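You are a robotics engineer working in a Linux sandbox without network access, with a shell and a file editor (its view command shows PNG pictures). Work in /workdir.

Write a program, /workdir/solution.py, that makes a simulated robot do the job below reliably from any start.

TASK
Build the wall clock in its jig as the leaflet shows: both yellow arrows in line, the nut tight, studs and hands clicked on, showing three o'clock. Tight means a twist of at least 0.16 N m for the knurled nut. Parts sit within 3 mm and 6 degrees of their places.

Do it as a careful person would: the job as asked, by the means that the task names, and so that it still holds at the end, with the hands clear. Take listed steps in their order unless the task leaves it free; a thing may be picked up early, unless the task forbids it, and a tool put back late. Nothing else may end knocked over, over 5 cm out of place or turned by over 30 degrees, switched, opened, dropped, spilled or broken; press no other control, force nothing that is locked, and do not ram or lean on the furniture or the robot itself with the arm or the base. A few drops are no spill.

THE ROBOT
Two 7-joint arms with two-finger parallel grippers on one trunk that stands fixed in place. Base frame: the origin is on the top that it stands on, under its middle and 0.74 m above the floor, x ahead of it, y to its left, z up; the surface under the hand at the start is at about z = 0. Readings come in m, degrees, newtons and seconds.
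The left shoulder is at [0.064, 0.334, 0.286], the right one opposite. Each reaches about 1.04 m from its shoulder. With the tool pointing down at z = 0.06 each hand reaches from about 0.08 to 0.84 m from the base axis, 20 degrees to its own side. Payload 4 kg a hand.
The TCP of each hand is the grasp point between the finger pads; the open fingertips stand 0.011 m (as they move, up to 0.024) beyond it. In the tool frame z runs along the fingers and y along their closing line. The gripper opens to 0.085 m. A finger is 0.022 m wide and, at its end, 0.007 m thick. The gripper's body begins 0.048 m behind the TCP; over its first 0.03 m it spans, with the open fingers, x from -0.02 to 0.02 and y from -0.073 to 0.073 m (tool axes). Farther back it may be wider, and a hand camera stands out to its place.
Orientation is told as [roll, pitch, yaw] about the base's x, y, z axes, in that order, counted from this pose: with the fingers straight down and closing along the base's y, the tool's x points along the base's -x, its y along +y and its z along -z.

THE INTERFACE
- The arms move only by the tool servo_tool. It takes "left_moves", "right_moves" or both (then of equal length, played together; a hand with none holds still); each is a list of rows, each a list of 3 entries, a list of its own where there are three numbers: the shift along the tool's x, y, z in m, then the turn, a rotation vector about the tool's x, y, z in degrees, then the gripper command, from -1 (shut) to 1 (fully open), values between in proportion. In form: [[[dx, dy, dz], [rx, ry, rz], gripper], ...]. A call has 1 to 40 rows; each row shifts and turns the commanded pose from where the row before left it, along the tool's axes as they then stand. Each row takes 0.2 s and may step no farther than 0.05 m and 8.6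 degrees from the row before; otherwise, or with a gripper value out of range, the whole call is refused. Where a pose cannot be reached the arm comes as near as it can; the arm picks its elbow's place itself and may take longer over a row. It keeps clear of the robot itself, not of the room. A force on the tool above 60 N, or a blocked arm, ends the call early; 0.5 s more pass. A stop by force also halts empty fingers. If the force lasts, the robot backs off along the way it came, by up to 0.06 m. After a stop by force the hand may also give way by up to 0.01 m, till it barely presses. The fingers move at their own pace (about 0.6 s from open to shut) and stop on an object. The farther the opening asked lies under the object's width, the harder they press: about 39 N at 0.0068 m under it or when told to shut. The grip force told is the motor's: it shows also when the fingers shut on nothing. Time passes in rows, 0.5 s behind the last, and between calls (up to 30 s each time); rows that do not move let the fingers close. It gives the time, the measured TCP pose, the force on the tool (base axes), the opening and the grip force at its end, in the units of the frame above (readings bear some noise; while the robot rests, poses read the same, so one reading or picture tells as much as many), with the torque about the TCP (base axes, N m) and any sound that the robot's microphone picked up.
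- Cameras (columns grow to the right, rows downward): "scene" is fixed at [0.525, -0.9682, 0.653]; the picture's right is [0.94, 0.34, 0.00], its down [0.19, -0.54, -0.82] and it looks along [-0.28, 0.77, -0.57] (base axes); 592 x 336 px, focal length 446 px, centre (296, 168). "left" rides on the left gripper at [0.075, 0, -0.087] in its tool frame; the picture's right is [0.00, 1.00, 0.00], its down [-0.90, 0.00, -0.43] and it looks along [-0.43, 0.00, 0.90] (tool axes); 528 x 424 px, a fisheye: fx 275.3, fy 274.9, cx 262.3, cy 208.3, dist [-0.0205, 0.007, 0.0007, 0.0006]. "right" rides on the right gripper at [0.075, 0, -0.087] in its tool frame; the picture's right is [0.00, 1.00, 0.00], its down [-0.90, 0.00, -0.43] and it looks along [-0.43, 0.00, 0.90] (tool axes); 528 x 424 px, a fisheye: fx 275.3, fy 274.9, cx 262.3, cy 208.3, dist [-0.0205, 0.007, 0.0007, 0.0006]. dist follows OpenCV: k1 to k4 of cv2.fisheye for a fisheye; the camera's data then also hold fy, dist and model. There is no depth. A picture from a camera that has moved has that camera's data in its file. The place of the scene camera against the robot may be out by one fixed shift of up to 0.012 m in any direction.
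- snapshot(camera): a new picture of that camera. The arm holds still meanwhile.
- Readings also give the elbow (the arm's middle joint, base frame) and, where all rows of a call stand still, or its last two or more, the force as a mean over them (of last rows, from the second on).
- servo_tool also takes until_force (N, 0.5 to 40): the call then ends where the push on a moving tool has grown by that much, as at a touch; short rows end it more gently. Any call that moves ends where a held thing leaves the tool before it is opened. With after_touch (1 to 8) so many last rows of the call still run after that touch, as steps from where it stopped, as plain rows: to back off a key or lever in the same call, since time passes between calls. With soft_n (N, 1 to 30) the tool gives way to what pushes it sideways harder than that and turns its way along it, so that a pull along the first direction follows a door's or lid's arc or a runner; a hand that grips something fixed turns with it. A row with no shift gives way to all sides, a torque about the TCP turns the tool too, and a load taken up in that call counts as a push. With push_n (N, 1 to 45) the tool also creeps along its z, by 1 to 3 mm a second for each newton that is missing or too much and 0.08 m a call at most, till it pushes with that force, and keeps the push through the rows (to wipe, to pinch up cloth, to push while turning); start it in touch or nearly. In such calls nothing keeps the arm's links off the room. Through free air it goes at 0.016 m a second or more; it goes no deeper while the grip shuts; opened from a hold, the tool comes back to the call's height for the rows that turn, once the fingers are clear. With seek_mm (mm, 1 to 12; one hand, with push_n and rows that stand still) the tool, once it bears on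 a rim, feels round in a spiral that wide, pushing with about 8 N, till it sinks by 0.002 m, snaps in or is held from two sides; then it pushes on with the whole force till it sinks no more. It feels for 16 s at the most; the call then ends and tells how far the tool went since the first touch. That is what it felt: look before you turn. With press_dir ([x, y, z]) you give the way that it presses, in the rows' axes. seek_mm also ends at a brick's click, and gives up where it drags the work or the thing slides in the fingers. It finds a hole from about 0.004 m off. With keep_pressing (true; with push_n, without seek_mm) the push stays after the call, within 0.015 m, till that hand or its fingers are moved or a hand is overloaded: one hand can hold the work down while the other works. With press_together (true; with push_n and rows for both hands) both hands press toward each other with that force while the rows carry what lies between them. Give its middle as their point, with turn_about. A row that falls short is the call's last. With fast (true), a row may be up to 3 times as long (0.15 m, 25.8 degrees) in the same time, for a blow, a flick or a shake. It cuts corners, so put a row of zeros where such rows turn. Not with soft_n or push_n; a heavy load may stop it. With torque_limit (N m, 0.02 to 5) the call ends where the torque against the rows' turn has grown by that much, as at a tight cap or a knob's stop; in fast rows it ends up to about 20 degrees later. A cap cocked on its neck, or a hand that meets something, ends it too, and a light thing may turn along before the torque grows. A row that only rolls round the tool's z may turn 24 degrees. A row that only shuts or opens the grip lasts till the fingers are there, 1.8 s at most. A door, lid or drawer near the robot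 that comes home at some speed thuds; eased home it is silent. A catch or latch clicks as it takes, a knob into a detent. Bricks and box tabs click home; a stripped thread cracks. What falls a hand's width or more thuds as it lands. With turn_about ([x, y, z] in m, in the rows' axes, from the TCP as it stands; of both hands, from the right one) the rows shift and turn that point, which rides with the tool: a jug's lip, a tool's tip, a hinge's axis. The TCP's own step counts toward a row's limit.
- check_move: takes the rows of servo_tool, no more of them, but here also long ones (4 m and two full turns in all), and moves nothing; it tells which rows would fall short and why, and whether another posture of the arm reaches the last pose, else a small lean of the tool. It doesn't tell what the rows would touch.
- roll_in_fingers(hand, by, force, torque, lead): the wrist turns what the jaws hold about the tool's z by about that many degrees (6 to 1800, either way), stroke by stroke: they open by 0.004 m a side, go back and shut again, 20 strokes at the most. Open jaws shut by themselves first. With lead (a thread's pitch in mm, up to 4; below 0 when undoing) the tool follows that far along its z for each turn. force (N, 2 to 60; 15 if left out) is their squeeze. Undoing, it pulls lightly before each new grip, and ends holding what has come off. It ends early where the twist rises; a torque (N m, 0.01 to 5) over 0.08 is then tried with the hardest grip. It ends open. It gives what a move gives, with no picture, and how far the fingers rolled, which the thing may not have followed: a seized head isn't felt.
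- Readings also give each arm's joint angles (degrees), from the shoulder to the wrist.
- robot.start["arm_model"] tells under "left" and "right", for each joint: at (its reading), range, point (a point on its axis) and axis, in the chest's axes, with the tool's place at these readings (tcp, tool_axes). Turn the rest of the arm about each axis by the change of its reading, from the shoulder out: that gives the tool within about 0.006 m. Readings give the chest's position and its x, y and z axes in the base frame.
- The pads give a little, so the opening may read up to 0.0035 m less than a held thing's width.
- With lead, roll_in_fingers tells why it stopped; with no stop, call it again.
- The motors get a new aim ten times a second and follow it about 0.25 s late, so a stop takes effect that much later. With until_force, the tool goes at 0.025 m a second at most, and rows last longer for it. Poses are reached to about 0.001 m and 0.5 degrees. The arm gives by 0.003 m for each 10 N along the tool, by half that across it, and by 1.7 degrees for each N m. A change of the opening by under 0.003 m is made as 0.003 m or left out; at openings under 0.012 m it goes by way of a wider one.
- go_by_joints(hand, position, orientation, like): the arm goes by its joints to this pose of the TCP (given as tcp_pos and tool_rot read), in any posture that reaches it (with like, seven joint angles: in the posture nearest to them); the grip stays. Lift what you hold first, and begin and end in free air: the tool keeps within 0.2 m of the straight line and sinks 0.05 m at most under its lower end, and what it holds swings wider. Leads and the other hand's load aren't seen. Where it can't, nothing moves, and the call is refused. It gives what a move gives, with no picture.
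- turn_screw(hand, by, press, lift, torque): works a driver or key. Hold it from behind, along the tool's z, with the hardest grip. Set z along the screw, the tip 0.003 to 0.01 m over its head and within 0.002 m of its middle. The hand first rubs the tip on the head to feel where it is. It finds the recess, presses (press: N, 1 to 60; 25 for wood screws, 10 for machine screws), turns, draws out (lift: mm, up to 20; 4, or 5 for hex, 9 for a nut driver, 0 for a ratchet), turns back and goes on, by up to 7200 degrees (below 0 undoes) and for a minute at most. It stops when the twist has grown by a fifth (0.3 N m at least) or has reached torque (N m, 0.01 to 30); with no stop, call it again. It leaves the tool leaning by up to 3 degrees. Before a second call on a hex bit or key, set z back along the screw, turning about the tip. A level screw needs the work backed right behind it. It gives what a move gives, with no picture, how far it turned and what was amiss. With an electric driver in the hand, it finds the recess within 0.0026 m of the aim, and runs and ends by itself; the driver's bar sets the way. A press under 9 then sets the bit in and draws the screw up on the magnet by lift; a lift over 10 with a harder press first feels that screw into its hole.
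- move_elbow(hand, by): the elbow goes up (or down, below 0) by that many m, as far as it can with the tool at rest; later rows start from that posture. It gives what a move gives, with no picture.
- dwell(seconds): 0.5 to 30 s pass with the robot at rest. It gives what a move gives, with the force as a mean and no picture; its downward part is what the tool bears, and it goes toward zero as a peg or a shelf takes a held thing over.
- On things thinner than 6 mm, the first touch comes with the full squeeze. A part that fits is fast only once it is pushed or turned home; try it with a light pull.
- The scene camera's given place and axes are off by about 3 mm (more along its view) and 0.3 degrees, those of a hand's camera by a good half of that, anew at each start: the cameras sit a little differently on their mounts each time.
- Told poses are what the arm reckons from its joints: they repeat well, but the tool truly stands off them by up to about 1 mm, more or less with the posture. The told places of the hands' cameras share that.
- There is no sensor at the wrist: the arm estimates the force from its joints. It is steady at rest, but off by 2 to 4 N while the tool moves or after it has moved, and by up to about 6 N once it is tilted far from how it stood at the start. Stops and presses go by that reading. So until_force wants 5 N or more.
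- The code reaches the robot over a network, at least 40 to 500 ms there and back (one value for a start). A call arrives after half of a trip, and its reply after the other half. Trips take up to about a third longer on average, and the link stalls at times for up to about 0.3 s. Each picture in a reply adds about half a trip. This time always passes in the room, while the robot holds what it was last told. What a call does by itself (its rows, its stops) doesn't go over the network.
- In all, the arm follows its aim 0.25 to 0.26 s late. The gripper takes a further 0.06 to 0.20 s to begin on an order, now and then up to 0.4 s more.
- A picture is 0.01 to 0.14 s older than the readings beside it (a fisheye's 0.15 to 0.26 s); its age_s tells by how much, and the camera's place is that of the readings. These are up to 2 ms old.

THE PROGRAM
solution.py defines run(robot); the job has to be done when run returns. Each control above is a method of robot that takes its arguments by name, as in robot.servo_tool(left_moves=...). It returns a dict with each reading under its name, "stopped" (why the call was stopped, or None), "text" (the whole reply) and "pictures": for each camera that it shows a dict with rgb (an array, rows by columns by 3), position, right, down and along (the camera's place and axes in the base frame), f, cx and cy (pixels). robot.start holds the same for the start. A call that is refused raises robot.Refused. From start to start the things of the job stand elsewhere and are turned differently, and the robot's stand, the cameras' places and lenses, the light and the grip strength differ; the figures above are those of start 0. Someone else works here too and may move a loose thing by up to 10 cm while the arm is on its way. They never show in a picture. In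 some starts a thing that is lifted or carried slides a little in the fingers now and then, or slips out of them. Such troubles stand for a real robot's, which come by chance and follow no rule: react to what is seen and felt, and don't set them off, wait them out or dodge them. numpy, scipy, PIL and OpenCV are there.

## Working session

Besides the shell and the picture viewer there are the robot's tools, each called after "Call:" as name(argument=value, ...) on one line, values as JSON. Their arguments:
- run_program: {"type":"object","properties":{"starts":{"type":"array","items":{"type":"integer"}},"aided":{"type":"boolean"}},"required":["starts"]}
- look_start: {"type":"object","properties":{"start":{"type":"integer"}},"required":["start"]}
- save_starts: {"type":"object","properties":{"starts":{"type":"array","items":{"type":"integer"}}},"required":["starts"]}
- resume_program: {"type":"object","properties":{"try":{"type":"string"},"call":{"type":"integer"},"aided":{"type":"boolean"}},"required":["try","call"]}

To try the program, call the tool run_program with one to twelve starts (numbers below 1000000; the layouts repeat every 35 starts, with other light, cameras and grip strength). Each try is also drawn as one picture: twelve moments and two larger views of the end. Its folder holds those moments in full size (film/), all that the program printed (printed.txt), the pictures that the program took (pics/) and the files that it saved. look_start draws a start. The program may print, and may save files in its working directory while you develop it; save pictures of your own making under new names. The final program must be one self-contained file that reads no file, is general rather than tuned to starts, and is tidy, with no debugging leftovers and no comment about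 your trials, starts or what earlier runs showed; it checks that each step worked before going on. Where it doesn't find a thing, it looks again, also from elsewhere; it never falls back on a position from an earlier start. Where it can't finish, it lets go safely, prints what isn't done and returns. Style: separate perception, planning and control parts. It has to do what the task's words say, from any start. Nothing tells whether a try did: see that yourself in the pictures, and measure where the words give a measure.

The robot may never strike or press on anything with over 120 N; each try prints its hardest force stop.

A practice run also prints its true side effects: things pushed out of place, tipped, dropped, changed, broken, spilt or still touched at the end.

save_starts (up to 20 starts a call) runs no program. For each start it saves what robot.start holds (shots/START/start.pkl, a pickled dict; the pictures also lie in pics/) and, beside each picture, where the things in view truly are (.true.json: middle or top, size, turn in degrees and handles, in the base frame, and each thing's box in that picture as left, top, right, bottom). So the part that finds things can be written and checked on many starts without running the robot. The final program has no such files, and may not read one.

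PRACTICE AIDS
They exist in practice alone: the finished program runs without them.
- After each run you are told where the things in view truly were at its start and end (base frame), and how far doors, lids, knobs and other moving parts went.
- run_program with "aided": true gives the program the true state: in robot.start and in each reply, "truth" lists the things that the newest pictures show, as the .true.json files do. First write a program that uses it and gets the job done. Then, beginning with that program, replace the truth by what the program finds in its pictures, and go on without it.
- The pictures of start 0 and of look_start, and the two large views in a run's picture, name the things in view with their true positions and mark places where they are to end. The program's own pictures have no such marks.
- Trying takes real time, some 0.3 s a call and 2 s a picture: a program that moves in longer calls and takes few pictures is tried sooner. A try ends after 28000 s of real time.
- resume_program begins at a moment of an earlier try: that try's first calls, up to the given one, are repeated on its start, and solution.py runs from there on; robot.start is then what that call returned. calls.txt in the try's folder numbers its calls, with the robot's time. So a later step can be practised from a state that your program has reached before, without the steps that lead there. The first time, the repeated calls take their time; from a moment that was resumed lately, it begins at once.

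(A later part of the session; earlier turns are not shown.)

```bash
cd /workdir && cat src/40_finding.py src/50_scene.py
```

```text
# ======================================================================================
# Perception: finding things
# ======================================================================================

COMPASS = np.array([direction(angle) for angle in range(0, 360, 45)])


def edge_field(colour, finish, blur):
    """Edges beside a hue as complex numbers of size 0 to 1: up the tint, or with doubled angle for any step."""
    rise_y, rise_x = np.gradient(finish.tint(colour) if finish.tint else colour, axis=(0, 1))
    field = rise_x + 1j * rise_y
    if not finish.tint:
        field = (field ** 2).sum(-1)
        field /= np.sqrt(np.abs(field)) + 1e-9
    size = np.abs(field).astype(np.float32)
    field /= np.sqrt(size ** 2 + (0.7 * cv2.dilate(size, np.ones((7, 7), np.uint8))) ** 2 + 0.04 ** 2) / 1.22
    if finish.hue:
        field *= cv2.dilate(cv2.blur(finish.hue(colour).astype(np.float32), (2, 2)), np.ones((5, 5), np.uint8))
    return cv2.GaussianBlur(np.dstack([field.real, field.imag]).astype(np.float32), (0, 0), blur)


def edge_template(inward, finish):
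    """What the edge field holds on an outline with these inward normals."""
    angles = np.arctan2(inward[:, 1], inward[:, 0]) * (1 if finish.tint else 2)
    return np.c_[np.cos(angles), np.sin(angles)]


def colour_gap(first, second):
    """How different two colours look; a change of hue counts for more than one of shade."""
    shade = (first - second).mean(-1)
    return np.hypot(shade, 3.0 * np.linalg.norm(first - second - shade[..., None], axis=-1))


def correlate(field, offsets, template, low, high):
    """For the cells from low to high: how well an edge field bears out an outline at these offsets from them."""
    cells = np.round(offsets).astype(int)
    first, last = cells.min(0), cells.max(0)
    kernel = np.zeros((*(last - first + 1)[::-1], 2), np.float32)
    np.add.at(kernel, tuple((cells - first).T[::-1]), template / len(cells))
    shift = np.c_[np.eye(2), -(low + first)]
    window = cv2.warpAffine(field, shift, tuple(map(int, high - low + last - first + 1)), flags=cv2.INTER_NEAREST)
    return cv2.matchTemplate(window, kernel, cv2.TM_CCORR)


class Plan:
    """A picture redrawn as if seen from straight above a level plane."""

    def __init__(self, view, centre, span, screens=()):
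        self.view = view
        self.cell = float(np.clip(view.pixel_size(centre) * 1.1, 1 * MM, 2 * MM))
        ticks = np.arange(-span, span, self.cell)
        self.corner = centre - [span, span, 0.0]
        coarse = np.stack(np.meshgrid(centre[0] + ticks[::4], centre[1] + ticks[::4], centre[2:]), -1)[:, :, 0]
        shown = view.shows(coarse.reshape(-1, 3), screens).reshape(coarse.shape[:2]).astype(np.uint8)
        shown = cv2.resize(shown, (len(ticks), len(ticks)), interpolation=cv2.INTER_NEAREST)
        self.shown = cv2.erode(shown, np.ones((5, 5), np.uint8))
        pixels = cv2.warpAffine(view.project(coarse).astype(np.float32), 4 * np.eye(2, 3), self.shown.shape,
                                borderMode=cv2.BORDER_REPLICATE)
        self.colour = np.log(view.sample(pixels) + 0.05)

    def matches(self, shape, middle, rotations, finish=PLAIN, count=1):
        """The best places for a shape's outline from above, with the shape's given point on the plane."""
        field = edge_field(self.colour, finish, 0.8) * self.shown[..., None]
        best, which = np.full(self.shown.shape, -1.0, np.float32), np.zeros(self.shown.shape, np.uint8)
        for number, rotation in enumerate(rotations):
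            points, tangents = shape.outline(Pose(-rotation @ middle, rotation), Z * 50.0)
            keep = (np.abs(tangents[:, 2]) < 0.9) & (np.abs(points[:, 2]) < 0.012)
            score = correlate(field, points[keep, :2] / self.cell, edge_template(np.cross(Z, tangents[keep]), finish),
                              np.zeros(2), np.array(best.shape[::-1]) - 1)
            which[score > best] = number
            best = np.maximum(best, score)
        peaks = np.argwhere((best == cv2.dilate(best, np.ones((9, 9), np.uint8))) & (best > 0.1))
        peaks = sorted(map(tuple, peaks), key=lambda cell: -best[cell])[:count]
        return [Fit(Pose(self.corner + self.cell * np.r_[cell[::-1], 0.0] - rotations[which[cell]] @ middle,
                         rotations[which[cell]]), float(best[cell])) for cell in peaks]


def find_fixture(view, shape, level, screens):
    """The best place for a jig, tray or rack in a picture from high up; level is the height of its top."""
    plan = Plan(view, view.at_height(view.centre - [0, 40], level), 0.42, screens)
    fits = [fit_outline(shape, match.pose, [view], (5, 5, 0.1), (0.1, 0.1, 4), screens=screens)
            for match in plan.matches(shape, Z * level, yaws(5), count=4)]
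    return max((fit for fit in fits if view.shows(fit.pose.apply(shape.points), screens).mean() > 0.8),
               key=lambda fit: fit.score, default=Fit(Pose(), 0.0))


def find_leaflet(view, jig):
    """The best place for the white sheet that leans back behind the jig."""
    guesses = [jig @ Pose([ahead, aside, 0.0], turn(Y, LEAFLET_LEAN))
               for ahead in np.arange(0.14, 0.32, 0.02) for aside in np.arange(-0.12, 0.13, 0.03)]
    fits = [fit_outline(LEAFLET, guess, [view], (15, 20, 0.1), (0.1, 0.1, 3), jig.R, (10, 6, 3, 2), tint=whiteness)
            for guess in guesses]
    return max(fits, key=lambda fit: fit.score * fit.length)


def measure_disc(views, rough, screens=()):
    """The disc near a rough pose, turned to its yellow arrow; the score is nil if no arrow shows."""
    depth = 6 if len(views) > 1 else 0.1
    pose = fit_outline(DISC, rough, views, (8, 8, depth), (0.1, 0.1, 0.1), reaches=(10, 6, 3), screens=screens).pose
    angles = np.arange(0.0, 360.0, 2.0)
    ring = pose.apply([(ARROW_RING * direction(angle) + DISC_THICKNESS * Z) * MM for angle in angles])
    yellow = np.zeros(len(angles))
    for view in views:
        colour = np.log(view.sample(view.project(ring)) + 0.05)
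        tinge = colour[:, :2].min(1) - colour[:, 2]
        yellow = np.maximum(yellow, (tinge - max(0.0, np.median(tinge))) * view.shows(ring, screens))
    yellow = sum(np.roll(yellow, step) for step in range(-2, 3)) / 5
    if yellow.max() < 0.22:
        return Fit(pose, 0.0)
    pose = pose @ Pose.level(np.zeros(3), angles[yellow.argmax()])
    return fit_outline(DISC, pose, views, (3, 3, depth), (0.1, 0.1, 3), screens=screens)


def find_disc(view, screens):
    """The best place for the disc, on its pedestal or on the table, in a picture from high up."""
    top = Z * DISC_THICKNESS * MM
    plans = [Plan(view, view.at_height(view.centre - [0, 40], level + top[2]), 0.42, screens)
             for level in (PEDESTAL.high[2], 0.0)]
    fits = [measure_disc([view], match.pose, screens)
            for plan in plans for match in plan.matches(DISC, top, [np.eye(3)], count=2)]
    return max(fits, key=lambda fit: fit.score, default=Fit(Pose(), 0.0))


def yaws(step, rotation=np.eye(3)):
    return [turn(Z, yaw) @ rotation for yaw in np.arange(0.0, 360.0, step)]


def usual_rests(kind):
    """The ways in which a part most often lies."""
    if kind.two_sided:
        return [np.eye(3), *(yaws(36, turn(Y, 55))[:5] if kind is STEEL_KIND else [])]
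    if kind.spins:
        return [np.eye(3), *yaws(30, turn(Y, 90)), *(yaws(45, turn(Y, 45)) if kind is GOLD_KIND else [])]
    return yaws(6) + ([] if kind is MOVEMENT_KIND else yaws(6, turn(X, 90)))


def all_rests(kind, seen):
    """The ways in which a part may lie whose outline from above looks as with the given rotation."""
    if kind.spins:
        tilts = np.arange(0, 91 if kind.two_sided else 181, 15)
        return [rotation for tilt in tilts
                for rotation in yaws(360.0 / max(1, round(20 * np.sin(np.radians(tilt)))), turn(Y, tilt))]
    if kind is MOVEMENT_KIND:
        return [turn(Z, yaw) @ seen for yaw in (-4, 0, 4, 86, 90, 94, 176, 180, 184, 266, 270, 274)]
    return [turn(Z, heading(seen[:, 0]) + back + yaw) @ turn(Y, pitch) @ turn(X, roll)
            for back in (0, 180) for yaw in (-8, -4, 0, 4, 8) for pitch in (-40, -25, -12, 0, 12, 25, 40)
            for roll in (0, 45, -45, 90, -90, 180)]


def steady_variants(kind, pose):
    """The steady poses of a round part whose thickest portion lies where it does in a given pose."""
    centre = Z * kind.shape.high[2] / 2
    rotations = [turn(Z, heading(pose.axis) + back) @ turn(Y, tilt) for tilt, back in ((0, 0), (90, 0), (90, 180), (180, 0))]
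    return [Pose(pose.apply(centre) - rotation @ centre, rotation) for rotation in rotations]


class CloseLook:
    """Pictures of one place from close by, in which parts are recognised and measured."""

    def __init__(self, views, supports):
        self.views, self.supports = views, supports
        self.field = functools.lru_cache(maxsize=None)(
            lambda view, finish, blur: edge_field(np.log(view.rgb + 0.05), finish, blur))
        self.hue = functools.lru_cache(maxsize=None)(
            lambda view, finish: finish.hue(np.log(view.rgb + 0.05)).astype(np.float32))

    @staticmethod
    def _outline(view, kind, pose):
        """Points on a part's outline, their pixels, and the inward normals there."""
        points, tangents = kind.shape.outline(pose, view.camera.p)
        pixels = view.project(points)
        return points, pixels, unit(view.project(points + tangents * 1e-5) - pixels)[:, ::-1] * [1.0, -1.0]

    def judge(self, kind, pose, finish=None):
        """How well the pictures bear out a part at a pose (up to 1), and the length of its outline in sight."""
        finish = finish or kind.finish
        findings, total = [], 0
        for view in self.views:
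            points, pixels, inward = self._outline(view, kind, pose)
            shown = view.shows(points + unit(view.camera.p - points) * 2 * MM, self.supports)
            total, pixels, inward = total + len(points), pixels[shown], inward[shown]
            if not shown.any():
                return Fit(pose, 0.0)
            inside, outside = pixels + 1.7 * inward, pixels - 2.2 * inward
            agreement = (view.sample(pixels, self.field(view, finish, 0.6)) * edge_template(inward, finish)).sum(1)
            contrast = colour_gap(*(np.log(view.sample(side) + 0.05) for side in (inside, outside)))
            hue = view.sample(inside, self.hue(view, finish)) if finish.hue else np.ones(len(inside))
            findings.append(np.c_[agreement, ramp(contrast, 0.0, 0.3), hue, inward])
        findings = np.vstack(findings)
        facing = np.maximum(0.0, findings[:, 3:] @ COMPASS[:, :2].T) ** 2
        agreement, _, hue = findings[:, :3].mean(0)
        least_agreement, least_contrast = np.sort(findings[:, :2].T @ facing / (facing.sum(0) + 1.0))[:, :3].mean(1)
        score = ((agreement + least_agreement) / 2 * ramp(least_contrast, 0.3, 0.78) * ramp(hue, 0.2, 0.6)
                 * ramp(len(findings) / total, 0.3, 0.55))
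        return Fit(pose, max(0.0, float(score)), len(findings) * kind.shape.spacing / len(self.views))

    def _candidates(self, kind, spot, eye, rotations):
        """Rough poses, the best first, for a part whose middle lies near the line of sight to a spot."""
        sight = shortest_turn(Z, eye - spot)
        across = np.arange(-1.0, 1.01, 0.125) * max(0.008, 0.3 * kind.radius)
        places = spot + np.stack(np.meshgrid(across, across, np.arange(-16, 17) * MM), -1).reshape(-1, 3) @ sight.T
        scores = np.zeros((len(rotations), len(places)), np.float32)
        for view in self.views:
            field, centre = self.field(view, kind.finish, 1.0), view.project(spot)
            cells = np.round(np.clip(view.project(places), centre - 60, centre + 60)).astype(int)
            low, high = cells.min(0), cells.max(0)
            for row, rotation in zip(scores, rotations):
                _, pixels, inward = self._outline(view, kind, Pose(spot - rotation @ kind.middle, rotation))
                match = correlate(field, pixels - centre, edge_template(inward, kind.finish), low, high)
                row += match[tuple((cells - low).T[::-1])] * len(pixels) ** 0.4
        return [Pose(places[scores[i].argmax()] - rotations[i] @ kind.middle, rotations[i])
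                for i in np.argsort(-scores.max(1))]

    def refine(self, kind, pose):
        tip = 0.1 if kind.is_steady(pose.R) else 8.0
        return fit_outline(kind.shape, pose, self.views, (2, 2, 3), (tip, tip, 12), reaches=(3, 2.5, 2, 1.5, 1.5),
                           screens=self.supports, tint=kind.finish.tint).pose

    def glimpse(self, kind, pose, view):
        """How well one picture alone bears out a part near a rough pose."""
        single = copy.copy(self)
        single.views = [view]
        return single.judge(kind, single.refine(kind, pose)).score

    def likelihood(self, kind, pose):
        """From 0 to 1; low for a part that would hover, sink into something, topple or stand on its head."""
        feet = pose.apply(kind.feet)
        for shape, place in self.supports:
            feet = feet[~shape.in_hole(place.local(feet))]
        if not len(feet):
            return 0.0
        gaps = np.min([feet[:, 2]] + [shape.distance(place.local(feet)) for shape, place in self.supports], 0)
        touching = gaps < max(gaps.min(), 0.0) + 1.5 * MM
        overhang = ((feet[touching] - pose.apply(kind.shape.points.mean(0))) @ COMPASS.T).min(0).max()
        propped = np.ptp((feet[:, 2] - gaps)[touching]) > 2.5 * MM
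        rests = max(np.exp(-(gaps.min() / (3 * MM)) ** 2), 0.45 if gaps.min() > 0 else 0.1)
        steady = 1.0 if kind.is_steady(pose.R) else 0.88 if propped else 0.55
        upside_down = pose.tilt > 125 and not kind.two_sided and kind is not GOLD_KIND
        return rests * steady * (1.0 - 0.4 * ramp(overhang, 1 * MM, 3 * MM)) * (0.8 if upside_down else 1.0)

    def merit(self, kind, fit):
        """How much of the pictures a fit explains, and how likely it is."""
        return fit.score ** 3 * fit.length * self.likelihood(kind, fit.pose)

    def recognise(self, kind, rough, eye):
        """The pose of a part that best explains the pictures near a rough one, which was seen from the eye."""
        poses = self._candidates(kind, rough.apply(kind.middle), eye, all_rests(kind, rough.R))
        if self.judge(kind, self.refine(kind, poses[0])).score < 0.4 * kind.least_score:
            return Fit(rough, 0.0)
        groups = collections.defaultdict(list)
        for pose in poses:
            steady = kind.is_steady(pose.R)
            group = groups[round(pose.tilt / 45) if steady else None]
            if len(group) < (2 if steady else 4) and all(kind.turn_between(pose, other) > 25 for other in group):
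                group.append(pose)
        merit = functools.partial(self.merit, kind)
        best = max((self.judge(kind, self.refine(kind, pose)) for group in groups.values() for pose in group), key=merit)
        variants = steady_variants(kind, best.pose) if kind.spins else []
        return max([best, *(self.judge(kind, self.refine(kind, pose)) for pose in variants)], key=merit)


# ======================================================================================
# Perception: what is known of the scene
# ======================================================================================

SURE = 0.08


class Part:
    """A part with its pose. Trust is how well pictures bore it out; it sinks as tries on it fail."""

    def __init__(self, kind, pose, trust=1.0, measured=True):
        self.kind, self.pose, self.trust, self.measured = kind, pose, trust, measured

    @property
    def body(self):
        return self.kind.shape, self.pose

    @property
    def middle(self):
        return self.pose.apply(self.kind.middle)

    def covers(self, point, eye):
        """Whether the part lies on the line of sight through a point."""
        beyond = point + unit(point - eye) * 0.03
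        return self.kind.shape.hides(self.pose.local(eye), self.pose.local([beyond]), 2.2 * MM)[0]


class Scene:
    """The fixtures, the parts that lie about, and the parts that are built in."""

    def __init__(self):
        self.jig = self.leaflet = None
        self.room = [(TABLE, Pose()), (UNSEEN, Pose()), *TRUNK]
        self.fixtures = []
        self.loose = []
        self.built = []

    def furnish(self, jig, leaflet):
        self.jig, self.leaflet = jig, leaflet
        self.room = [(TABLE, Pose()), (LEAFLET_STAND, leaflet), (SURROUNDINGS, Pose(leaflet.p, jig.R)), *TRUNK]
        self.fixtures = [(JIG, jig)]

    def lying(self, kind):
        """The loose parts of a kind, the most trusted first."""
        return sorted((part for part in self.loose if part.kind is kind), key=lambda part: -part.trust)

    def wanted(self, kind):
        """How many parts of a kind are still to be built in."""
        return kind.count - sum(part.kind is kind for part in self.built)

    def missing(self, kind):
        """How many of the wanted parts of a kind haven't been found for sure."""
        return max(0, self.wanted(kind) - sum(part.trust > kind.least_score + SURE for part in self.lying(kind)))

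    def supports(self):
        """What small parts may lie on or be hidden by."""
        return self.fixtures + [part.body for part in self.built + self.lying(DISC_KIND)]

    def screens(self):
        """What stands high enough to hide parts from above."""
        return self.room[1:] + [body for body in self.supports() if body[0] not in (TRAY, RACK)]

    def bodies(self, but=None):
        return self.room + self.fixtures + [part.body for part in self.built + self.loose if part is not but]

    def ground(self, points):
        """The height of what lies under each point."""
        tops = [(shape.top_under(pose.local(points)), pose.p[2]) for shape, pose in self.supports()]
        return np.max([np.where(top > 0, top + level, 0.0) for top, level in tops], 0)

    def settled(self, kind, pose):
        """A measured pose, lowered or raised onto what the part nearly rests on."""
        feet = pose.apply(kind.feet)
        gap = (feet[:, 2] - self.ground(feet)).min()
        return pose.raised(-gap) if abs(gap) < 2.6 * MM else pose

    @property
    def base(self):
        """What the next parts are built onto: the movement, and later the disc."""
        return [part for part in self.built if part.kind in (MOVEMENT_KIND, DISC_KIND)][-1]

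    @property
    def shaft(self):
        return self.built[0].pose

    def refit_clock(self, view, screens=()):
        """Follows the clock, which has some play in its jig, in a picture; tells whether that showed it."""
        def refit(shape, part, guesses, play, twist):
            hiding = [*screens, *(other.body for other in self.built if other is not part)]
            return max((fit_outline(shape, guess, [view], (play, play, 0.1), (0.05, 0.05, twist), screens=hiding,
                                    reaches=(reach, 0.6 * reach, 3, 2, 1.5, 1.5)) for guess, reach in guesses),
                       key=lambda fit: fit.score)

        def follow(part, fit, parts):
            motion = Pose.level([*fit.pose.p[:2], part.pose.p[2]], fit.pose.yaw) @ part.pose.inverse()
            for each in parts:
                each.pose = motion @ each.pose

        movement, base = self.built[0], self.base
        if base is not movement:
            disc = refit(DISC, base, [(base.pose, 4), (base.pose, 12)], 3, 3)
            if disc.score < 0.35:
                return False
            follow(base, disc, self.built)
        guesses = [(movement.pose.shifted(offset), 4) for offset in [0 * X, *(2 * MM * COMPASS[::2])]]
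        shaft = refit(SHAFT, movement, guesses, 2, 0.05)
        seen = shaft.score > 0.42 and shaft.length > 15 and apart(shaft.pose.p, base.pose.p) < (
            4 * MM if base is movement else 2 * MM)
        if seen:
            follow(movement, shaft, [part for part in self.built if part.kind not in (DISC_KIND, *STUD_KINDS)])
        return seen or base is not movement

    def confirm(self, part, view):
        """Brings a loose part's pose up to date from one picture; tells whether it may still be there."""
        look, kind = CloseLook([view], self.supports()), part.kind
        points = part.pose.apply(kind.shape.points)
        if view.shows(points + unit(view.camera.p - points) * 4 * MM, self.supports()).mean() < 0.55:
            return True
        fit = max((look.judge(kind, fit_outline(
            kind.shape, part.pose, [view], (2, 2, 0.1), (0.1, 0.1, 8), reaches=(reach, 3, 2, 1.5, 1.5),
            screens=self.supports(), tint=finish.tint).pose, finish)
            for reach in (3, 7) for finish in (kind.finish, Finish(None, kind.finish.hue))), key=lambda fit: fit.score)
        part.measured = fit.score > 0.65 * kind.least_score
        if part.measured:
            part.pose = fit.pose
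        return part.measured

    def find_on_seat(self, kind, seat, views):
        """The best fit for a part that sits on its seat or stands straight above it."""
        look = CloseLook(views, self.supports())
        play = 2.5 if kind is MOVEMENT_KIND else 0.4
        return max((look.judge(kind, fit_outline(
            kind.shape, seat.raised(height * MM), views, (play, play, 1), (0.3, 0.3, 4), screens=self.supports(),
            reaches=(2 + 2 * play, 3, 2, 1.5, 1.5), tint=kind.finish.tint).pose)
            for height in range(0, 3 if kind is MOVEMENT_KIND else 24, 2)), key=lambda fit: fit.score)

    def take_stock(self, views, place, radius, hints=()):
        """Brings the list of loose parts round a place into line with close pictures of it.

        Hints are parts that may lie there, roughly as given.
        """
        look, eye = CloseLook(views, self.supports()), views[0].camera.p
        plans = [Plan(view, place, radius + 0.045, self.room[1:]) for view in views]

        def within(point, slack=0.0):
            return apart(point, place) < radius + slack and all(
                view.shows(point[None] + unit(view.camera.p - point) * 0.016, self.screens())[0] for view in views)

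        def fits_for(kind, others):
            """Fits for the parts of a kind that were known or hinted at, and for those that show from above."""
            fits = [look.judge(kind, look.refine(kind, part.pose)) for part in stale if part.kind is kind]
            leads = [(match.score, match.pose, plan.view) for plan in plans
                     for match in plan.matches(kind.shape, kind.middle, usual_rests(kind), kind.finish, kind.count + 2)
                     if match.score > 0.3 and within(match.pose.apply(kind.middle), 0.008)]
            leads += [(0.0, part.pose, views[0]) for part in hints if part.kind is kind]
            for score, pose, view in sorted(leads, key=lambda lead: -lead[0]):
                if not any(part.covers(pose.apply(kind.middle), view.camera.p) for part in others) and (
                        score == 0.0 or look.glimpse(kind, pose, view) > 0.5 * kind.least_score):
                    fits.append(look.recognise(kind, pose, view.camera.p))
                    others = others + [Part(kind, fits[-1].pose)] * (fits[-1].score > kind.least_score + SURE)
            return fits

        stale = [part for part in self.loose if part.kind is not DISC_KIND and within(part.middle)]
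        self.loose = [part for part in self.loose if part not in stale]
        taken = [part for part in self.loose + self.built if part.kind not in (DISC_KIND, MOVEMENT_KIND)]
        taken += self.lying(MOVEMENT_KIND)
        found = []
        for kind in filter(self.missing, SMALL_KINDS):
            plain = [part for _, part in found if part.trust > 0.55 and part.kind.radius > 1.3 * kind.radius]
            for fit in fits_for(kind, taken + plain):
                trust = fit.score * look.likelihood(kind, fit.pose) ** 0.2
                if trust > kind.least_score:
                    found.append((look.merit(kind, fit), Part(kind, self.settled(kind, fit.pose), trust)))
        for _, part in sorted(found, key=lambda entry: -entry[0]):
            if not any(part.covers(other.middle, eye) or other.covers(part.middle, eye) for other in taken):
                taken.append(part)
                self.loose.append(part)


def measure_load(view, load):
    """A held part's pose in the tool frame, as it shows between the fingers; it may have slid down in them."""
    look, kind = CloseLook([view], []), load.kind
    swing = (6, 4, 3) if kind in WASHER_KINDS else (0.4, 2.5, 3)

    def option(slide, reach):
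        guess = (view.tool @ load.pose).raised(-slide * MM)
        pose = fit_outline(kind.shape, guess, [view], (2, 0.4, 0.3 + 0.1 * slide), swing, view.tool.R,
                           (reach, 3, 2, 1.5, 1.5), tint=kind.finish.tint).pose
        fit = Fit(view.tool.inverse() @ pose, look.judge(kind, pose, Finish(kind.finish.tint)).score)
        return fit.score * np.exp(-(apart(pose.p, guess.p) / (6 * MM)) ** 2) * (0.85 if slide else 1.0), fit

    slides = () if kind in WASHER_KINDS else np.arange(2, min(10, kind.shape.high[2] / MM - 1), 2)
    return max([option(0, 3), option(0, 7), *(option(slide, 3) for slide in slides)], key=lambda entry: entry[0])[1]


class Survey:
    """Pictures from high up of the table round a place, and the spots in them that may hold a part."""

    SHARP = 1.75 * MM

    def __init__(self, scene, centre, radius, spin=0.0):
        self.scene, self.centre, self.radius, self.spin = scene, centre, radius, spin
        self.views, self.aims, self.checked = [], [], collections.defaultdict(list)
        self._matches = {}

    def next_aim(self):
        """Where to point the camera next; None once all has been seen."""
        ticks = np.arange(-self.radius, self.radius, 0.03)
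        cells = np.stack(np.meshgrid(self.centre[0] + ticks, self.centre[1] + ticks, [0.012]), -1).reshape(-1, 3)
        cells = cells[(apart(cells, self.centre) < self.radius) & (cells[:, 0] > -0.05)]
        for shape, pose in self.scene.room[1:] + self.scene.supports():
            for height in (0.006, 0.045):
                cells = cells[shape.distance(pose.local(cells + Z * height)) > 4 * MM]
        for aim in self.aims:
            cells = cells[apart(cells, aim) > 0.07]
        for view in self.views:
            near = np.linalg.norm(cells - view.camera.p, axis=1) < self.SHARP * view.focal[0]
            cells = cells[~(view.shows(cells, self.scene.screens()) & near)]
        if not len(cells):
            return None
        worth = np.exp(-(apart(cells, self.centre) / (0.6 * self.radius)) ** 2)
        gain = np.exp(-(apart(cells[:, None], cells) / 0.13) ** 2) @ worth
        self.aims.append(cells[gain.argmax()] * [1.0, 1.0, 0.0])
        return self.aims[-1]

    def _redraw(self, view):
        plans = [Plan(view, view.at_height(view.centre - [0, 60], 0.012), 0.33, self.scene.screens())]
        if self.scene.built:
            top = self.scene.ground(self.scene.jig.apply([[0.04, 0.0, 0.075]]))[0]
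            plans.append(Plan(view, self.scene.jig.p + Z * (top + 0.006), 0.1, self.scene.room[1:]))
        return plans

    def _match(self, view, kind):
        matches = [match for plan in self._redraw(view)
                   for match in plan.matches(kind.shape, kind.middle, usual_rests(kind), kind.finish, 6 + kind.count)]
        look = CloseLook([view], [])
        return [Fit(match.pose, (match.score + look.glimpse(kind, match.pose, view)) / 2) for match in matches]

    def best_sighting(self, kind, in_vain):
        """The most promising sighting of a kind that hasn't had a close look yet, as a part; nil trust if none.

        Spots that have been looked at in vain before count for less.
        """
        def weighed(match):
            visits = sum(apart(match.pose.apply(kind.middle), spot) < 0.015 for spot in in_vain)
            return Part(kind, match.pose, match.score * 0.8 ** visits)

        known = [part for part in self.scene.loose + self.scene.built if part.kind in SMALL_KINDS]
        self._matches.update({(view, kind): self._match(view, kind) for view in self.views
                              if (view, kind) not in self._matches})
        sightings = [(weighed(match), view) for view in self.views for match in self._matches[view, kind]]
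        for part, view in sorted(sightings, key=lambda sighting: -sighting[0].trust):
            if (apart(part.middle, self.centre) < self.radius
                    and all(apart(part.middle, spot) > 0.02 for spot in self.checked[kind])
                    and not any(other.covers(part.middle, view.camera.p) for other in known)):
                return part
        return Part(kind, Pose(), 0.0)
```

```bash
cd /workdir && cat src/80_crew.py src/82_search.py
```

```text
# ======================================================================================
# Control: two arms in one scene
# ======================================================================================

class Crew:
    """Both arms: one works while the other is parked."""

    def __init__(self, rig, scene):
        self.rig, self.scene = rig, scene
        self.left, self.right = Arm(rig, "left"), Arm(rig, "right")
        self.active = min((self.left, self.right), key=lambda arm: abs(arm.pose.p[1]))
        self.parked = set()

    def other(self, arm):
        return self.left if arm is self.right else self.right

    def arms(self):
        return [self.active, self.other(self.active)]

    def mover(self, arm, other_joints=None, but=None):
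        """An arm among all obstacles, the other arm included."""
        other = self.other(arm)
        other_joints = other.joints if other_joints is None else other_joints
        probes = hand_probes(arm.opening, 0.3)
        if arm.load is not None:
            probes = np.vstack([probes, arm.load.pose.apply(arm.load.kind.shape.vertices())])
        return Mover(arm.chain, self.scene.bodies(but) + other.chain.bodies(other_joints), probes)

    def parking(self, arm):
        """A posture high up that takes an arm out of the other's way."""
        if arm in self.parked or self.scene.jig is None:
            return arm.joints
        mover = Mover(arm.chain, self.scene.room, hand_probes(FULL_OPENING, 10))
        postures = [arm.chain.tucked(base, arm.joints[6]) for base in (0, 20, 40)]
        return next(filter(mover.fits, postures), postures[-1])

    def planner(self, arm, **options):
        """An arm as it can move once the other is parked."""
        return self.mover(arm, self.parking(self.other(arm)), **options)

    def _travel(self, arm, posture, onward=(), exact=False):
        legs = self.mover(arm).route(arm.joints, posture, onward, exact)
        if legs is None:
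            raise NoWay(f"there is no free way for the {arm.hand} arm")
        self.parked.discard(arm)
        arm.follow(legs)

    def park(self, arm):
        if arm not in self.parked and self.scene.jig is not None:
            self._travel(arm, self.parking(arm), exact=True)
            self.parked.add(arm)

    def go(self, arm, posture, onward=(), alone=True):
        """Takes an arm to a posture's pose, ready to go on through further poses."""
        if alone:
            self.park(self.other(arm))
        self.active = arm
        self._travel(arm, posture, onward)

    def toll(self, arm):
        """What it costs to change over to an arm."""
        return 0.0 if arm is self.active else 0.6

    def effort(self, arm, posture):
        return arm.chain.effort(arm.joints, posture) + self.toll(arm)

    def easiest(self, moves, arms=None, clearance=0.008, enough=5):
        """Of the first moves (lists of poses) that an arm can make: the easiest, as arm, posture and move."""
        options = []
        for arm in arms or self.arms():
            mover = self.planner(arm)
            free = (move for move in moves(arm) if mover.hand_passes(move, clearance))
            posed = ((mover.posture_for(move[0], move[1:]), move) for move in free)
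            possible = ((self.effort(arm, posture), arm, posture, move) for posture, move in posed
                        if posture is not None)
            options += itertools.islice(possible, enough)
            if options and min(option[0] for option in options) < 0.9:
                break
        if not options:
            raise Setback("no arm gets there")
        return min(options, key=lambda option: option[0])[1:]

    def look_at(self, target, distances, baseline=0.0, arms=None, spin=0.0):
        """One picture of a place, or two from points a baseline apart."""
        screens = self.scene.screens()

        def in_sight(tool):
            eye = tool.apply(MOUNT.p)
            return not any(shape.hides(pose.local(eye), pose.local([target + Z * 0.004]))[0]
                           for shape, pose in screens if shape.distance(pose.local(target + Z * 0.004)) > 0)

        def moves(arm):
            for lean, distance, swing in itertools.product((0, 20, -15, 35), distances, (0, 45, -45, 90, -90, 135,
                                                                                         -135, 180)):
                tool = viewpoint(target, distance, tool_down(arm.pose.yaw + spin + swing, lean))
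                stops = [tool.shifted(side * tool.R[:, 1] * baseline / 2) for side in ((-1, 1) if baseline else (0,))]
                if all(stop.p[0] > REARMOST and in_sight(stop) for stop in stops):
                    yield sorted(stops, key=lambda stop: np.linalg.norm(stop.p - arm.pose.p))

        arm, posture, stops = self.easiest(moves, arms, clearance=0.012)
        self.go(arm, posture, stops[1:])
        views = [self.look(arm)]
        for stop in stops[1:]:
            arm.glide(stop)
            views.append(self.look(arm))
        return views

    def look(self, arm):
        """A picture from where an arm stands, in which both arms count as screens."""
        view = arm.look()
        view.screens += [link for each in self.arms() for link in each.chain.bodies(each.joints, 50)[:2]]
        return view

    def calibrate(self, arm):
        """Finds where the camera truly sits on the hand by turning it over the jig."""
        over = Pose(self.scene.jig.p + Z * 0.135, tool_down(heading(self.scene.jig.p - arm.chain.shoulder)))
        mover = self.planner(arm)
        spins = np.array([110.0, 0.0, -110.0]) * (1 if arm.joints[6] > 0 else -1)
        for posture in arm.chain.postures(over):
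            postures = [np.r_[posture[:6], spin] for spin in spins]
            if all(map(mover.fits, postures)):
                break
        else:
            raise Setback(f"the {arm.hand} hand doesn't fit over the jig")
        self.park(self.other(arm))
        self.active = arm
        self._travel(arm, postures[0], exact=True)
        views = [arm.look()]
        for posture in postures[1:]:
            arm.swing(posture)
            views.append(arm.look())
        arm.mount, jig = fit_mount(views, JIG, self.scene.jig)
        return jig


# ======================================================================================
# Control: looking about
# ======================================================================================

class Finder:
    """Takes the cameras to wherever the scene isn't known well enough."""

    OVERVIEWS = [(0.25, 0.0, 0.4), (0.3, 0.2, 0.4), (0.3, -0.2, 0.4), (0.4, 0.0, 0.42)]
    FROM_HIGH, FROM_NEAR = (0.34, 0.30, 0.38), (0.18, 0.21, 0.25)
    BENCH_RADIUS = 0.56
    JIG_NOOKS = [(75, 32), (20, 62), (-35, 62), (-62, 0), (-35, -62), (20, -62), (75, -32)]

    def __init__(self, crew):
        self.crew, self.scene = crew, crew.scene
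        self.unseen_fixtures = [(RACK, 0.012, 0.75), (TRAY, 0.008, 0.55)]
        self.inspected, self.in_vain = [], collections.defaultdict(list)

    def find_jig(self):
        """Finds the jig and the leaflet from high up, and calibrates both cameras on the jig."""
        crew, scene = self.crew, self.scene
        for arm in crew.arms():
            if arm.pose.p[2] < 0.34:
                arm.glide(arm.pose.raised(0.36 - arm.pose.p[2]))
        for place in self.OVERVIEWS:
            try:
                arm, posture, _ = crew.easiest(lambda _: [[Pose(place, tool_down(side))] for side in (180, 150, 210)])
                crew.go(arm, posture)
            except Setback:
                continue
            view = crew.look(arm)
            jig = find_fixture(view, JIG, POCKET_FLOOR * MM, TRUNK)
            leaflet = find_leaflet(view, jig.pose)
            if jig.score > 0.45 and leaflet.score > 0.6:
                scene.furnish(jig.pose, leaflet.pose)
                first, second = (crew.calibrate(arm) for arm in crew.arms())
                scene.furnish(first.toward(second, 0.5), leaflet.pose)
                return True
        raise NotFound("the jig and the leaflet aren't in sight")

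    def take_inventory(self):
        """Finds the other fixtures and as many of the parts as show; the rest is searched for when its turn comes."""
        survey = Survey(self.scene, self.scene.jig.p, self.BENCH_RADIUS)
        while (self.unseen_fixtures or self.scene.missing(DISC_KIND)) and self._widen(survey):
            self._note_fixtures(survey.views[-1])
            self._note_disc(survey.views[-1])
        for kind in SMALL_KINDS:
            self._comb(kind, survey)
        for nook in self.JIG_NOOKS:
            if any(map(self.scene.missing, SMALL_KINDS)):
                with contextlib.suppress(Setback):
                    self.inspect(self.scene.jig.apply(np.r_[nook, 12] * MM))
        return True

    def _widen(self, survey):
        """Adds a picture to a survey; tells whether there was anything left to see."""
        while (aim := survey.next_aim()) is not None:
            try:
                survey.views += self.crew.look_at(aim, self.FROM_HIGH, spin=survey.spin)
                return True
            except Setback:
                continue
        return False

    def _note_fixtures(self, view):
        for entry in list(self.unseen_fixtures):
            shape, level, least_score = entry
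            fit = find_fixture(view, shape, level, self.scene.room[1:] + self.scene.supports())
            if fit.score > least_score:
                self.scene.fixtures.append((shape, fit.pose))
                self.unseen_fixtures.remove(entry)

    def _note_disc(self, view):
        if self.scene.missing(DISC_KIND):
            fit = find_disc(view, self.scene.room[1:])
            if fit.score > DISC_KIND.least_score:
                self._inspect_disc(fit.pose)

    def _inspect_disc(self, rough):
        scene = self.scene
        scene.loose = [part for part in scene.loose if part.kind is not DISC_KIND]
        fit = measure_disc(self._close_pictures(rough.p + Z * DISC_THICKNESS * MM, 0.07), rough, scene.room[1:])
        if fit.score > DISC_KIND.least_score:
            scene.loose.append(Part(DISC_KIND, fit.pose))
            raised = fit.pose.p[2] > 0.03 and apart(fit.pose.p, scene.jig.p) > JIG_SHADOW
            if raised and all(shape is not PEDESTAL for shape, _ in scene.fixtures):
                scene.fixtures.append((PEDESTAL, Pose(fit.pose.p * [1.0, 1.0, 0.0])))

    def _close_pictures(self, place, farther=0.0):
        """Two pictures of a place, from another side if it has been looked at over and over."""
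        visits = sum(apart(place, other) < 0.02 for other in self.inspected)
        self.inspected.append(place)
        distances, spin = np.add(self.FROM_NEAR, farther), 100.0 * max(0, visits - 1)
        try:
            return self.crew.look_at(place, distances, 0.12, spin=spin)
        except Setback:
            return self.crew.look_at(place, distances, 0.06, spin=spin)

    def inspect(self, place, hints=()):
        """Brings what is known round a place up to date."""
        self.scene.take_stock(self._close_pictures(place), place, 0.05, hints)

    def _comb(self, kind, survey, spared=0):
        """Inspects a survey's likely spots until no more than so many parts of a kind are missing."""
        misses = 0
        while self.scene.missing(kind) > spared and misses < 6:
            sighting = survey.best_sighting(kind, self.in_vain[kind])
            if sighting.trust < 0.45 + 0.05 * misses and self._widen(survey):
                continue
            if sighting.trust < 0.17:
                return
            before = self.scene.missing(kind)
            survey.checked[kind].append(sighting.middle)
            with contextlib.suppress(Setback):
                self.inspect(sighting.middle, [sighting])
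            if self.scene.missing(kind) >= before:
                misses += 1
                self.in_vain[kind].append(sighting.middle)

    def _search(self, kind, place, spared):
        """Looks for a part round a place, then on the whole bench, then once more from other sides."""
        bench = self.scene.jig.p, self.BENCH_RADIUS
        for area in ((place, 0.2), bench, (*bench, 120.0)):
            survey = Survey(self.scene, *area)
            if kind is DISC_KIND:
                while self.scene.missing(kind) and self._widen(survey):
                    self._note_disc(survey.views[-1])
            else:
                self._comb(kind, survey, spared)

    def refresh(self):
        """Measures the parts that may have moved, and searches for those that have gone."""
        for part in [part for part in self.scene.loose if not part.measured]:
            if part not in self.scene.loose:
                continue
            before = self.scene.missing(part.kind)
            if part.kind is DISC_KIND:
                self._inspect_disc(part.pose)
            else:
                self.inspect(part.middle, [part])
                self.scene.loose = [other for other in self.scene.loose if other is not part]
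            self._search(part.kind, part.middle, before)

    def parts(self, kind):
        """The loose parts of a kind, freshly measured where need be; there is at least one."""
        self.refresh()
        if not self.scene.lying(kind):
            self._search(kind, self.scene.jig.p, self.scene.wanted(kind) - 1)
        if not self.scene.lying(kind):
            raise NotFound(f"no {kind.name} is in sight")
        return self.scene.lying(kind)
```

```bash
cd /workdir && cat src/60_kinematics.py | sed -n 120,311p; cat exp/dev.py; cat tools/ed.py
```

```text
        for joints in sorted(rough, key=self.strain):
            exact = self.track(joints, goal)
            if exact is not None:
                yield exact

    @staticmethod
    def tucked(base, spin):
        """A posture with the hand high and drawn in."""
        return np.array([base, -25.0, 0.0, 68.0, 0.0, 108.0, np.clip(spin, -160.0, 160.0)])

    def limbs(self, joints):
        """The tool's pose and points along the middle of the arm's links."""
        tool, points, _ = self.forward(joints)
        corners = np.array([points[1], points[3], points[5], tool.p - tool.axis * 0.19])
        shares = np.linspace(0.0, 1.0, 9)[1:, None, None]
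        return tool, (corners[:-1] + (corners[1:] - corners[:-1]) * shares).reshape(-1, 3)

    def bodies(self, joints, radius=56):
        """The arm as an obstacle."""
        tool, points, _ = self.forward(joints)
        corners = [points[1], points[3], points[5], tool.p - tool.axis * 0.15]
        return [*(upright(pair, radius) for pair in zip(corners, corners[1:])), (hand_bulk(), tool)]


@functools.lru_cache(maxsize=None)
def hand_bulk():
    return Shape(finger_solids(FULL_OPENING, 42, 10) + palm_solids(FULL_OPENING, 15), spacing=500)


@functools.lru_cache(maxsize=None)
def _hand_probes(opening_mm, margin, closing):
    opening = opening_mm * MM
    fingers = [solid.skin(3 if solid.high > 0 else 8) for solid in finger_solids(opening, closing, margin)]
    return np.vstack(fingers + [solid.skin(14) for solid in palm_solids(opening, margin + 3)])


def hand_probes(opening, margin, closing=0.0):
    """Points on the hand's surface (tool frame), grown by a margin, with the pads swept inward by closing (mm)."""
    return _hand_probes(round(opening / MM), margin, closing)


def touches(points, bodies, radius=0.0):
    """Whether any point comes within the radius of any body (shape, pose)."""
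    middle = points.mean(0)
    spread = np.linalg.norm(points - middle, axis=1).max() + radius
    for shape, pose in bodies:
        centre = pose.local(middle)
        if (centre < shape.low - spread).any() or (centre > shape.high + spread).any():
            continue
        local = pose.local(points)
        near = local[((local > shape.low - radius) & (local < shape.high + radius)).all(1)]
        if len(near) and shape.distance(near).min() < radius:
            return True
    return False


class Mover:
    """An arm with its hand and load among obstacles."""

    LINK_RADIUS, LINK_MARGIN = 0.054, 0.008
    TRAVEL_MARGIN = 0.008
    STRIDE = np.array([3.0, 3.0, 4.0, 4.0, 8.0, 8.0, 10.0])

    def __init__(self, chain, bodies, probes):
        self.chain, self.bodies, self.probes = chain, bodies, probes
        self.column = upright([chain.shoulder - Z * 0.09, chain.shoulder + Z * 0.06], 75)

    def hand_fits(self, tool, margin=0.0, probes=None):
        return not touches(tool.apply(self.probes if probes is None else probes), [*self.bodies, self.column], margin)

    def hand_passes(self, tools, margin, probes=None):
        """Whether the hand fits all along a straight move through some poses."""
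        between = (first.toward(second, share) for first, second in zip(tools, tools[1:])
                   for share in np.linspace(0.0, 1.0, int(first.gap(second)[0] / 0.012) + 2)[1:-1])
        return all(self.hand_fits(tool, margin, probes) for tool in itertools.chain(tools, between))

    def links_fit(self, joints, margin=LINK_MARGIN):
        return not touches(self.chain.limbs(joints)[1], self.bodies, self.LINK_RADIUS + margin)

    def fits(self, joints):
        return self.links_fit(joints) and self.hand_fits(self.chain.forward(joints)[0], self.TRAVEL_MARGIN)

    def can_go_on(self, joints, onward, margin=LINK_MARGIN):
        trail = self.chain.follow(joints, onward)
        return trail is not None and all(self.links_fit(posture, margin) for posture in [joints, *trail])

    def posture_for(self, goal, onward=()):
        """A free posture at the goal from which the tool can move on through further poses."""
        for joints in itertools.islice(self.chain.postures(goal), 6):
            if self.can_go_on(joints, onward):
                return joints
        return None

    def _sweep(self, joints, target):
        """The legs and postures of a move by joints, cut up so that the tool keeps near its line."""
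        count = int(np.abs(target - joints).max() / 5.0) + 2
        trail = list(np.linspace(joints, target, count + 1))
        places = np.array([self.chain.forward(posture)[0].p for posture in trail])
        stray = np.linalg.norm(places - np.linspace(places[0], places[-1], len(places)), axis=1).max()
        if stray < 0.15 and places[:, 2].min() > min(places[0, 2], places[-1, 2]) - 0.035:
            return [target], trail[1:]
        (first_legs, first), (last_legs, last) = (self._sweep(*ends) for ends in (
            (joints, trail[count // 2]), (trail[count // 2], target)))
        return first_legs + last_legs, first + last

    def _trace(self, joints, stops):
        """Checks a way through poses (straight moves) and postures (moves by joints)."""
        legs, trail = [], [joints]
        for stop in stops:
            if isinstance(stop, Pose):
                new_legs, part = [stop], self.chain.follow(trail[-1], [stop])
            else:
                new_legs, part = self._sweep(trail[-1], stop)
            if part is None:
                return None, None
            legs, trail = legs + new_legs, trail + part
        return legs, trail

    def _is_clear(self, joints, ends, extra=0.0):
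        """Whether a posture on a route is clear of everything, with room to spare away from the route's ends."""
        tool = self.chain.forward(joints)[0]
        room = min(self.TRAVEL_MARGIN + extra, np.linalg.norm(ends - tool.p, axis=1).min() / 8)
        return self.links_fit(joints, extra) and self.hand_fits(tool, room)

    def _strides(self, joints, target, ends):
        """The postures on the direct way of the joints to a target, as far as it is clear."""
        steps = np.linspace(joints, target, int(np.abs((target - joints) / self.STRIDE).max()) + 2)[1:]
        return list(itertools.takewhile(lambda step: self._is_clear(step, ends, 0.002), steps))

    def _explore(self, start, goal, ends, chance):
        """Postures that link two others, found by growing a tree of clear moves from each; None if they don't meet."""
        anchors = np.array([start, goal, *(self.chain.tucked(end[0], end[6]) for end in (start, goal))])
        low, high = (self.chain.limits + [JOINT_MARGIN, -JOINT_MARGIN]).T
        trees = [[[start]], [[goal]]]

        def grow(tree, target):
            path = min(tree, key=lambda path: np.linalg.norm((path[-1] - target) / self.STRIDE))
            steps = self._strides(path[-1], target, ends)
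            tree += [path + [step] for step in steps[::-3]]
            return path + steps[-1:]

        def linked(first, second):
            return any(np.allclose(step, second) for step in self._strides(first, second, ends)[-1:])

        for round_ in range(200):
            target = chance.dirichlet([0.5] * 4) @ anchors + chance.normal(0, 30, 7)
            first = grow(trees[round_ % 2], np.clip(target, low, high))
            second = grow(trees[1 - round_ % 2], first[-1])
            if np.allclose(first[-1], second[-1]):
                path, kept = (first + second[-2::-1])[::-1 if round_ % 2 else 1], [0]
                while kept[-1] < len(path) - 1:
                    shortcuts = (i for i in range(len(path) - 1, kept[-1], -1) if linked(path[kept[-1]], path[i]))
                    kept.append(next(shortcuts, kept[-1] + 1))
                return [path[i] for i in kept[1:]]
        return None

    def route(self, joints, posture, onward=(), exact=False):
        """Legs (poses for straight moves, postures for moves by joints) to a posture's pose, or None.

        Unless exact, the arm may arrive in another posture that serves as well.
        """
        here, goal = self.chain.forward(joints)[0], self.chain.forward(posture)[0]
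        ends = np.array([here.p, goal.p])

        def above(pose, height):
            return pose.raised(max(0.0, height - pose.p[2]))

        def climbs(start, pose):
            trails = [self.chain.follow(start, [above(pose, height)]) for height in (0.0, *CRUISE_HEIGHTS)]
            return [(self.chain.forward(trail[-1])[0], trail[-1]) for trail in trails
                    if trail and all(self._is_clear(step, ends) for step in trail[1:])]

        def ways():
            for height in () if exact else (0.0, *CRUISE_HEIGHTS[:2]):
                yield [above(here, height), above(goal, height), goal]
            pairs = sorted(itertools.product(climbs(joints, here), climbs(posture, goal)),
                           key=lambda pair: pair[0][0].p[2] + pair[1][0].p[2])
            tucked = [self.chain.tucked(end[0], end[6]) for end in (joints, posture)]
            for via, ((rise, _), (_, fall)) in itertools.product(([], tucked[1:], tucked[:1], tucked), pairs):
                yield [rise, *via, fall, goal]
            chance = np.random.default_rng(0)
            for (rise, risen), (_, fall) in pairs[:1] + pairs[-2:]:
                via = self._explore(risen, fall, ends, chance)
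                if via:
                    yield [rise, *via, goal]

        for stops in ways():
            legs, trail = self._trace(joints, stops)
            if (trail and self.chain.strain(trail[-1]) < self.chain.strain(posture) + 0.5
                    and self.can_go_on(trail[-1], onward, 0.002) and all(self._is_clear(step, ends) for step in trail[2:])):
                return legs
        return None
_job_run = run
def things_true(rec):
    t = rec.last_truth or []
    return t.get('things', t) if isinstance(t, dict) else t
def jl(scene, p): return np.round(scene.jig.local(p) * 1000, 1)
def desc(scene, part): return f"{part.kind.name}@{jl(scene, part.pose.p)} tilt {part.pose.tilt:.0f} yaw {wrap((heading(part.pose.axis) if part.kind.spins else part.pose.yaw) - scene.jig.yaw):.1f} tr {part.trust:.2f}"
def state_of(job):
    sc = job.scene; P = lambda p: (p.p, p.R); names = {id(v): k for k, v in globals().items() if isinstance(v, (Shape, Kind))}
    return dict(jig=P(sc.jig), leaflet=P(sc.room[1][1]), fixtures=[(names[id(s)], P(p)) for s, p in sc.fixtures],
                loose=[(names[id(p.kind)], P(p.pose), p.trust, p.measured) for p in sc.loose], built=[(names[id(p.kind)], P(p.pose)) for p in sc.built],
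                mounts=[P(a.mount) for a in (job.crew.left, job.crew.right)], todo=len(job.todo), active=job.crew.active.hand,
                parked=[a.hand for a in job.crew.parked], joints=[a.joints for a in (job.crew.left, job.crew.right)], call=job.crew.rig.robot.n)
def trace(cls, name, before=None, after=None):
    f = getattr(cls, name)
    def g(*a, **k):
        if before: say(before(*a, **k))
        t = time.process_time(); r = f(*a, **k)
        if after: say(after(r, *a, **k), f'cpu {time.process_time() - t:.1f}')
        return r
    setattr(cls, name, g)
JOB = []
def _ckpt(job, seat):
    pickle.dump(state_of(job), open(f'state{job.crew.rig.robot.n:04d}.pkl', 'wb'))
    return f"== {seat.name} t={job.crew.rig.readings['time_s']:.0f} call {job.crew.rig.robot.n}"
trace(Job, '_install', _ckpt)
trace(Handler, 'carry_out', lambda s, t: f"> move {desc(s.scene, t.part)} -> {t.goal.name if isinstance(t.goal, Seat) else 'rest ' + str(t.goal.tilt)} {t.arm.hand} cost {t.cost:.1f} slant {t.grasp.slant:.0f} spare {t.grasp.spare * 1000:.1f} w {t.grasp.grip.width * 1000:.1f}")
trace(Handler, 'shove', lambda s, part: f"> shove {desc(s.scene, part)}", lambda r, s, part: f"> shoved {r}")
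trace(Handler, 'finish', lambda s, seat, part: f"> finish {desc(s.scene, part)}")
trace(Scene, 'confirm', None, lambda r, s, part, v: f"> confirm {v.name} {r} {desc(s, part)}")
trace(Scene, 'refit_clock', None, lambda r, s, v, *a: f"> refit {v.name} {r} {desc(s, s.base)}")
trace(Scene, 'find_on_seat', None, lambda r, s, k, seat, v: f"> onseat {[x.name for x in v]} {k.name} score {r.score:.2f} off {np.round(seat.local(r.pose.p) * 1000, 1)} yaw {wrap(r.pose.yaw - seat.yaw):.1f}")
trace(Scene, 'take_stock', None, lambda r, s, vs, place, rad, hints: f"> stock {[v.name for v in vs]} at {jl(s, place)}: {[f'{h.kind.name[:4]} {h.trust:.2f}' for h in hints]} " + '; '.join(desc(s, p) for p in s.loose if apart(p.middle, place) < rad + 0.02))
trace(Finder, '_search', lambda s, kind, place, spared: f"> search {kind.name} missing {s.scene.missing(kind)} spared {spared}")
trace(Finder, 'take_inventory', None, lambda r, s: '> inventory ' + ' '.join(f"{k.name}:{len(s.scene.lying(k))}" for k in SMALL_KINDS + [DISC_KIND]) + f" fixtures {len(s.scene.fixtures)}")
trace(DiscCarrier, '_see', None, lambda r, s, guess: f"> disc seen {jl(s.scene, r.p)} yaw {wrap(r.yaw - s.scene.jig.yaw):.1f} tilt {r.tilt:.1f} guess {jl(s.scene, guess.p)}")
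_ml = measure_load
def measure_load(view, load):
    f = _ml(view, load); say(f"> load {view.name} {load.kind.name} score {f.score:.2f} shift {np.round((f.pose.p - load.pose.p) * 1000, 1)} turn {np.round(turn_vector(f.pose.R @ load.pose.R.T), 1)}"); return f
_init = Job.__init__
def _job_init(s, robot): _init(s, robot); JOB.append(s)
Job.__init__ = _job_init
SAID = collections.Counter()
class Abort(Exception): pass
def print(*a):
    say('!!', *a, f"(call {JOB[0].crew.rig.robot.n})"); key = a, len(JOB[0].todo); SAID[key] += 1
    if SAID[key] >= (2 if 'in sight' in a[0] else 5): raise Abort('repeated')
_call = Rig.call
def call(s, control, **k):
    if s.readings['time_s'] > TIME_CAP and not SAID['cap']: SAID['cap'] = 1; raise Abort('time')
    return _call(s, control, **k)
Rig.call = call
TIME_CAP = 3300
def run(robot):
    rec = Rec(robot)
    try: _job_run(rec)
    except Abort as e: say('!! ABORT', e)
    except Exception: say('!! CRASH', traceback.format_exc())
    job = JOB[0]; say('!! END', job.crew.rig.readings['time_s'], 'cpu', time.process_time(), 'MB', __import__('resource').getrusage(0).ru_maxrss // 1024)
    try: job.crew.look_at(job.scene.jig.p + Z * 0.095, (0.2, 0.24))
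    except Exception as e: say('no last look', e)
def sub(f,a,b):
    f='/workdir/'+f if '/' in f else __import__('glob').glob(f'/workdir/src/{f}*')[0]
    s=open(f).read(); assert s.count(a)==1,(f,a[:80],s.count(a)); open(f,'w').write(s.replace(a,b))
def between(f,a,b,new):
    """replaces from the start of a up to (not including) b"""
    f='/workdir/'+f if '/' in f else __import__('glob').glob(f'/workdir/src/{f}*')[0]
    s=open(f).read(); assert s.count(a)==1,(f,a[:80],s.count(a)); i=s.index(a); j=len(s) if b is None else s.index(b,i+1); open(f,'w').write(s[:i]+new+s[j:])
```

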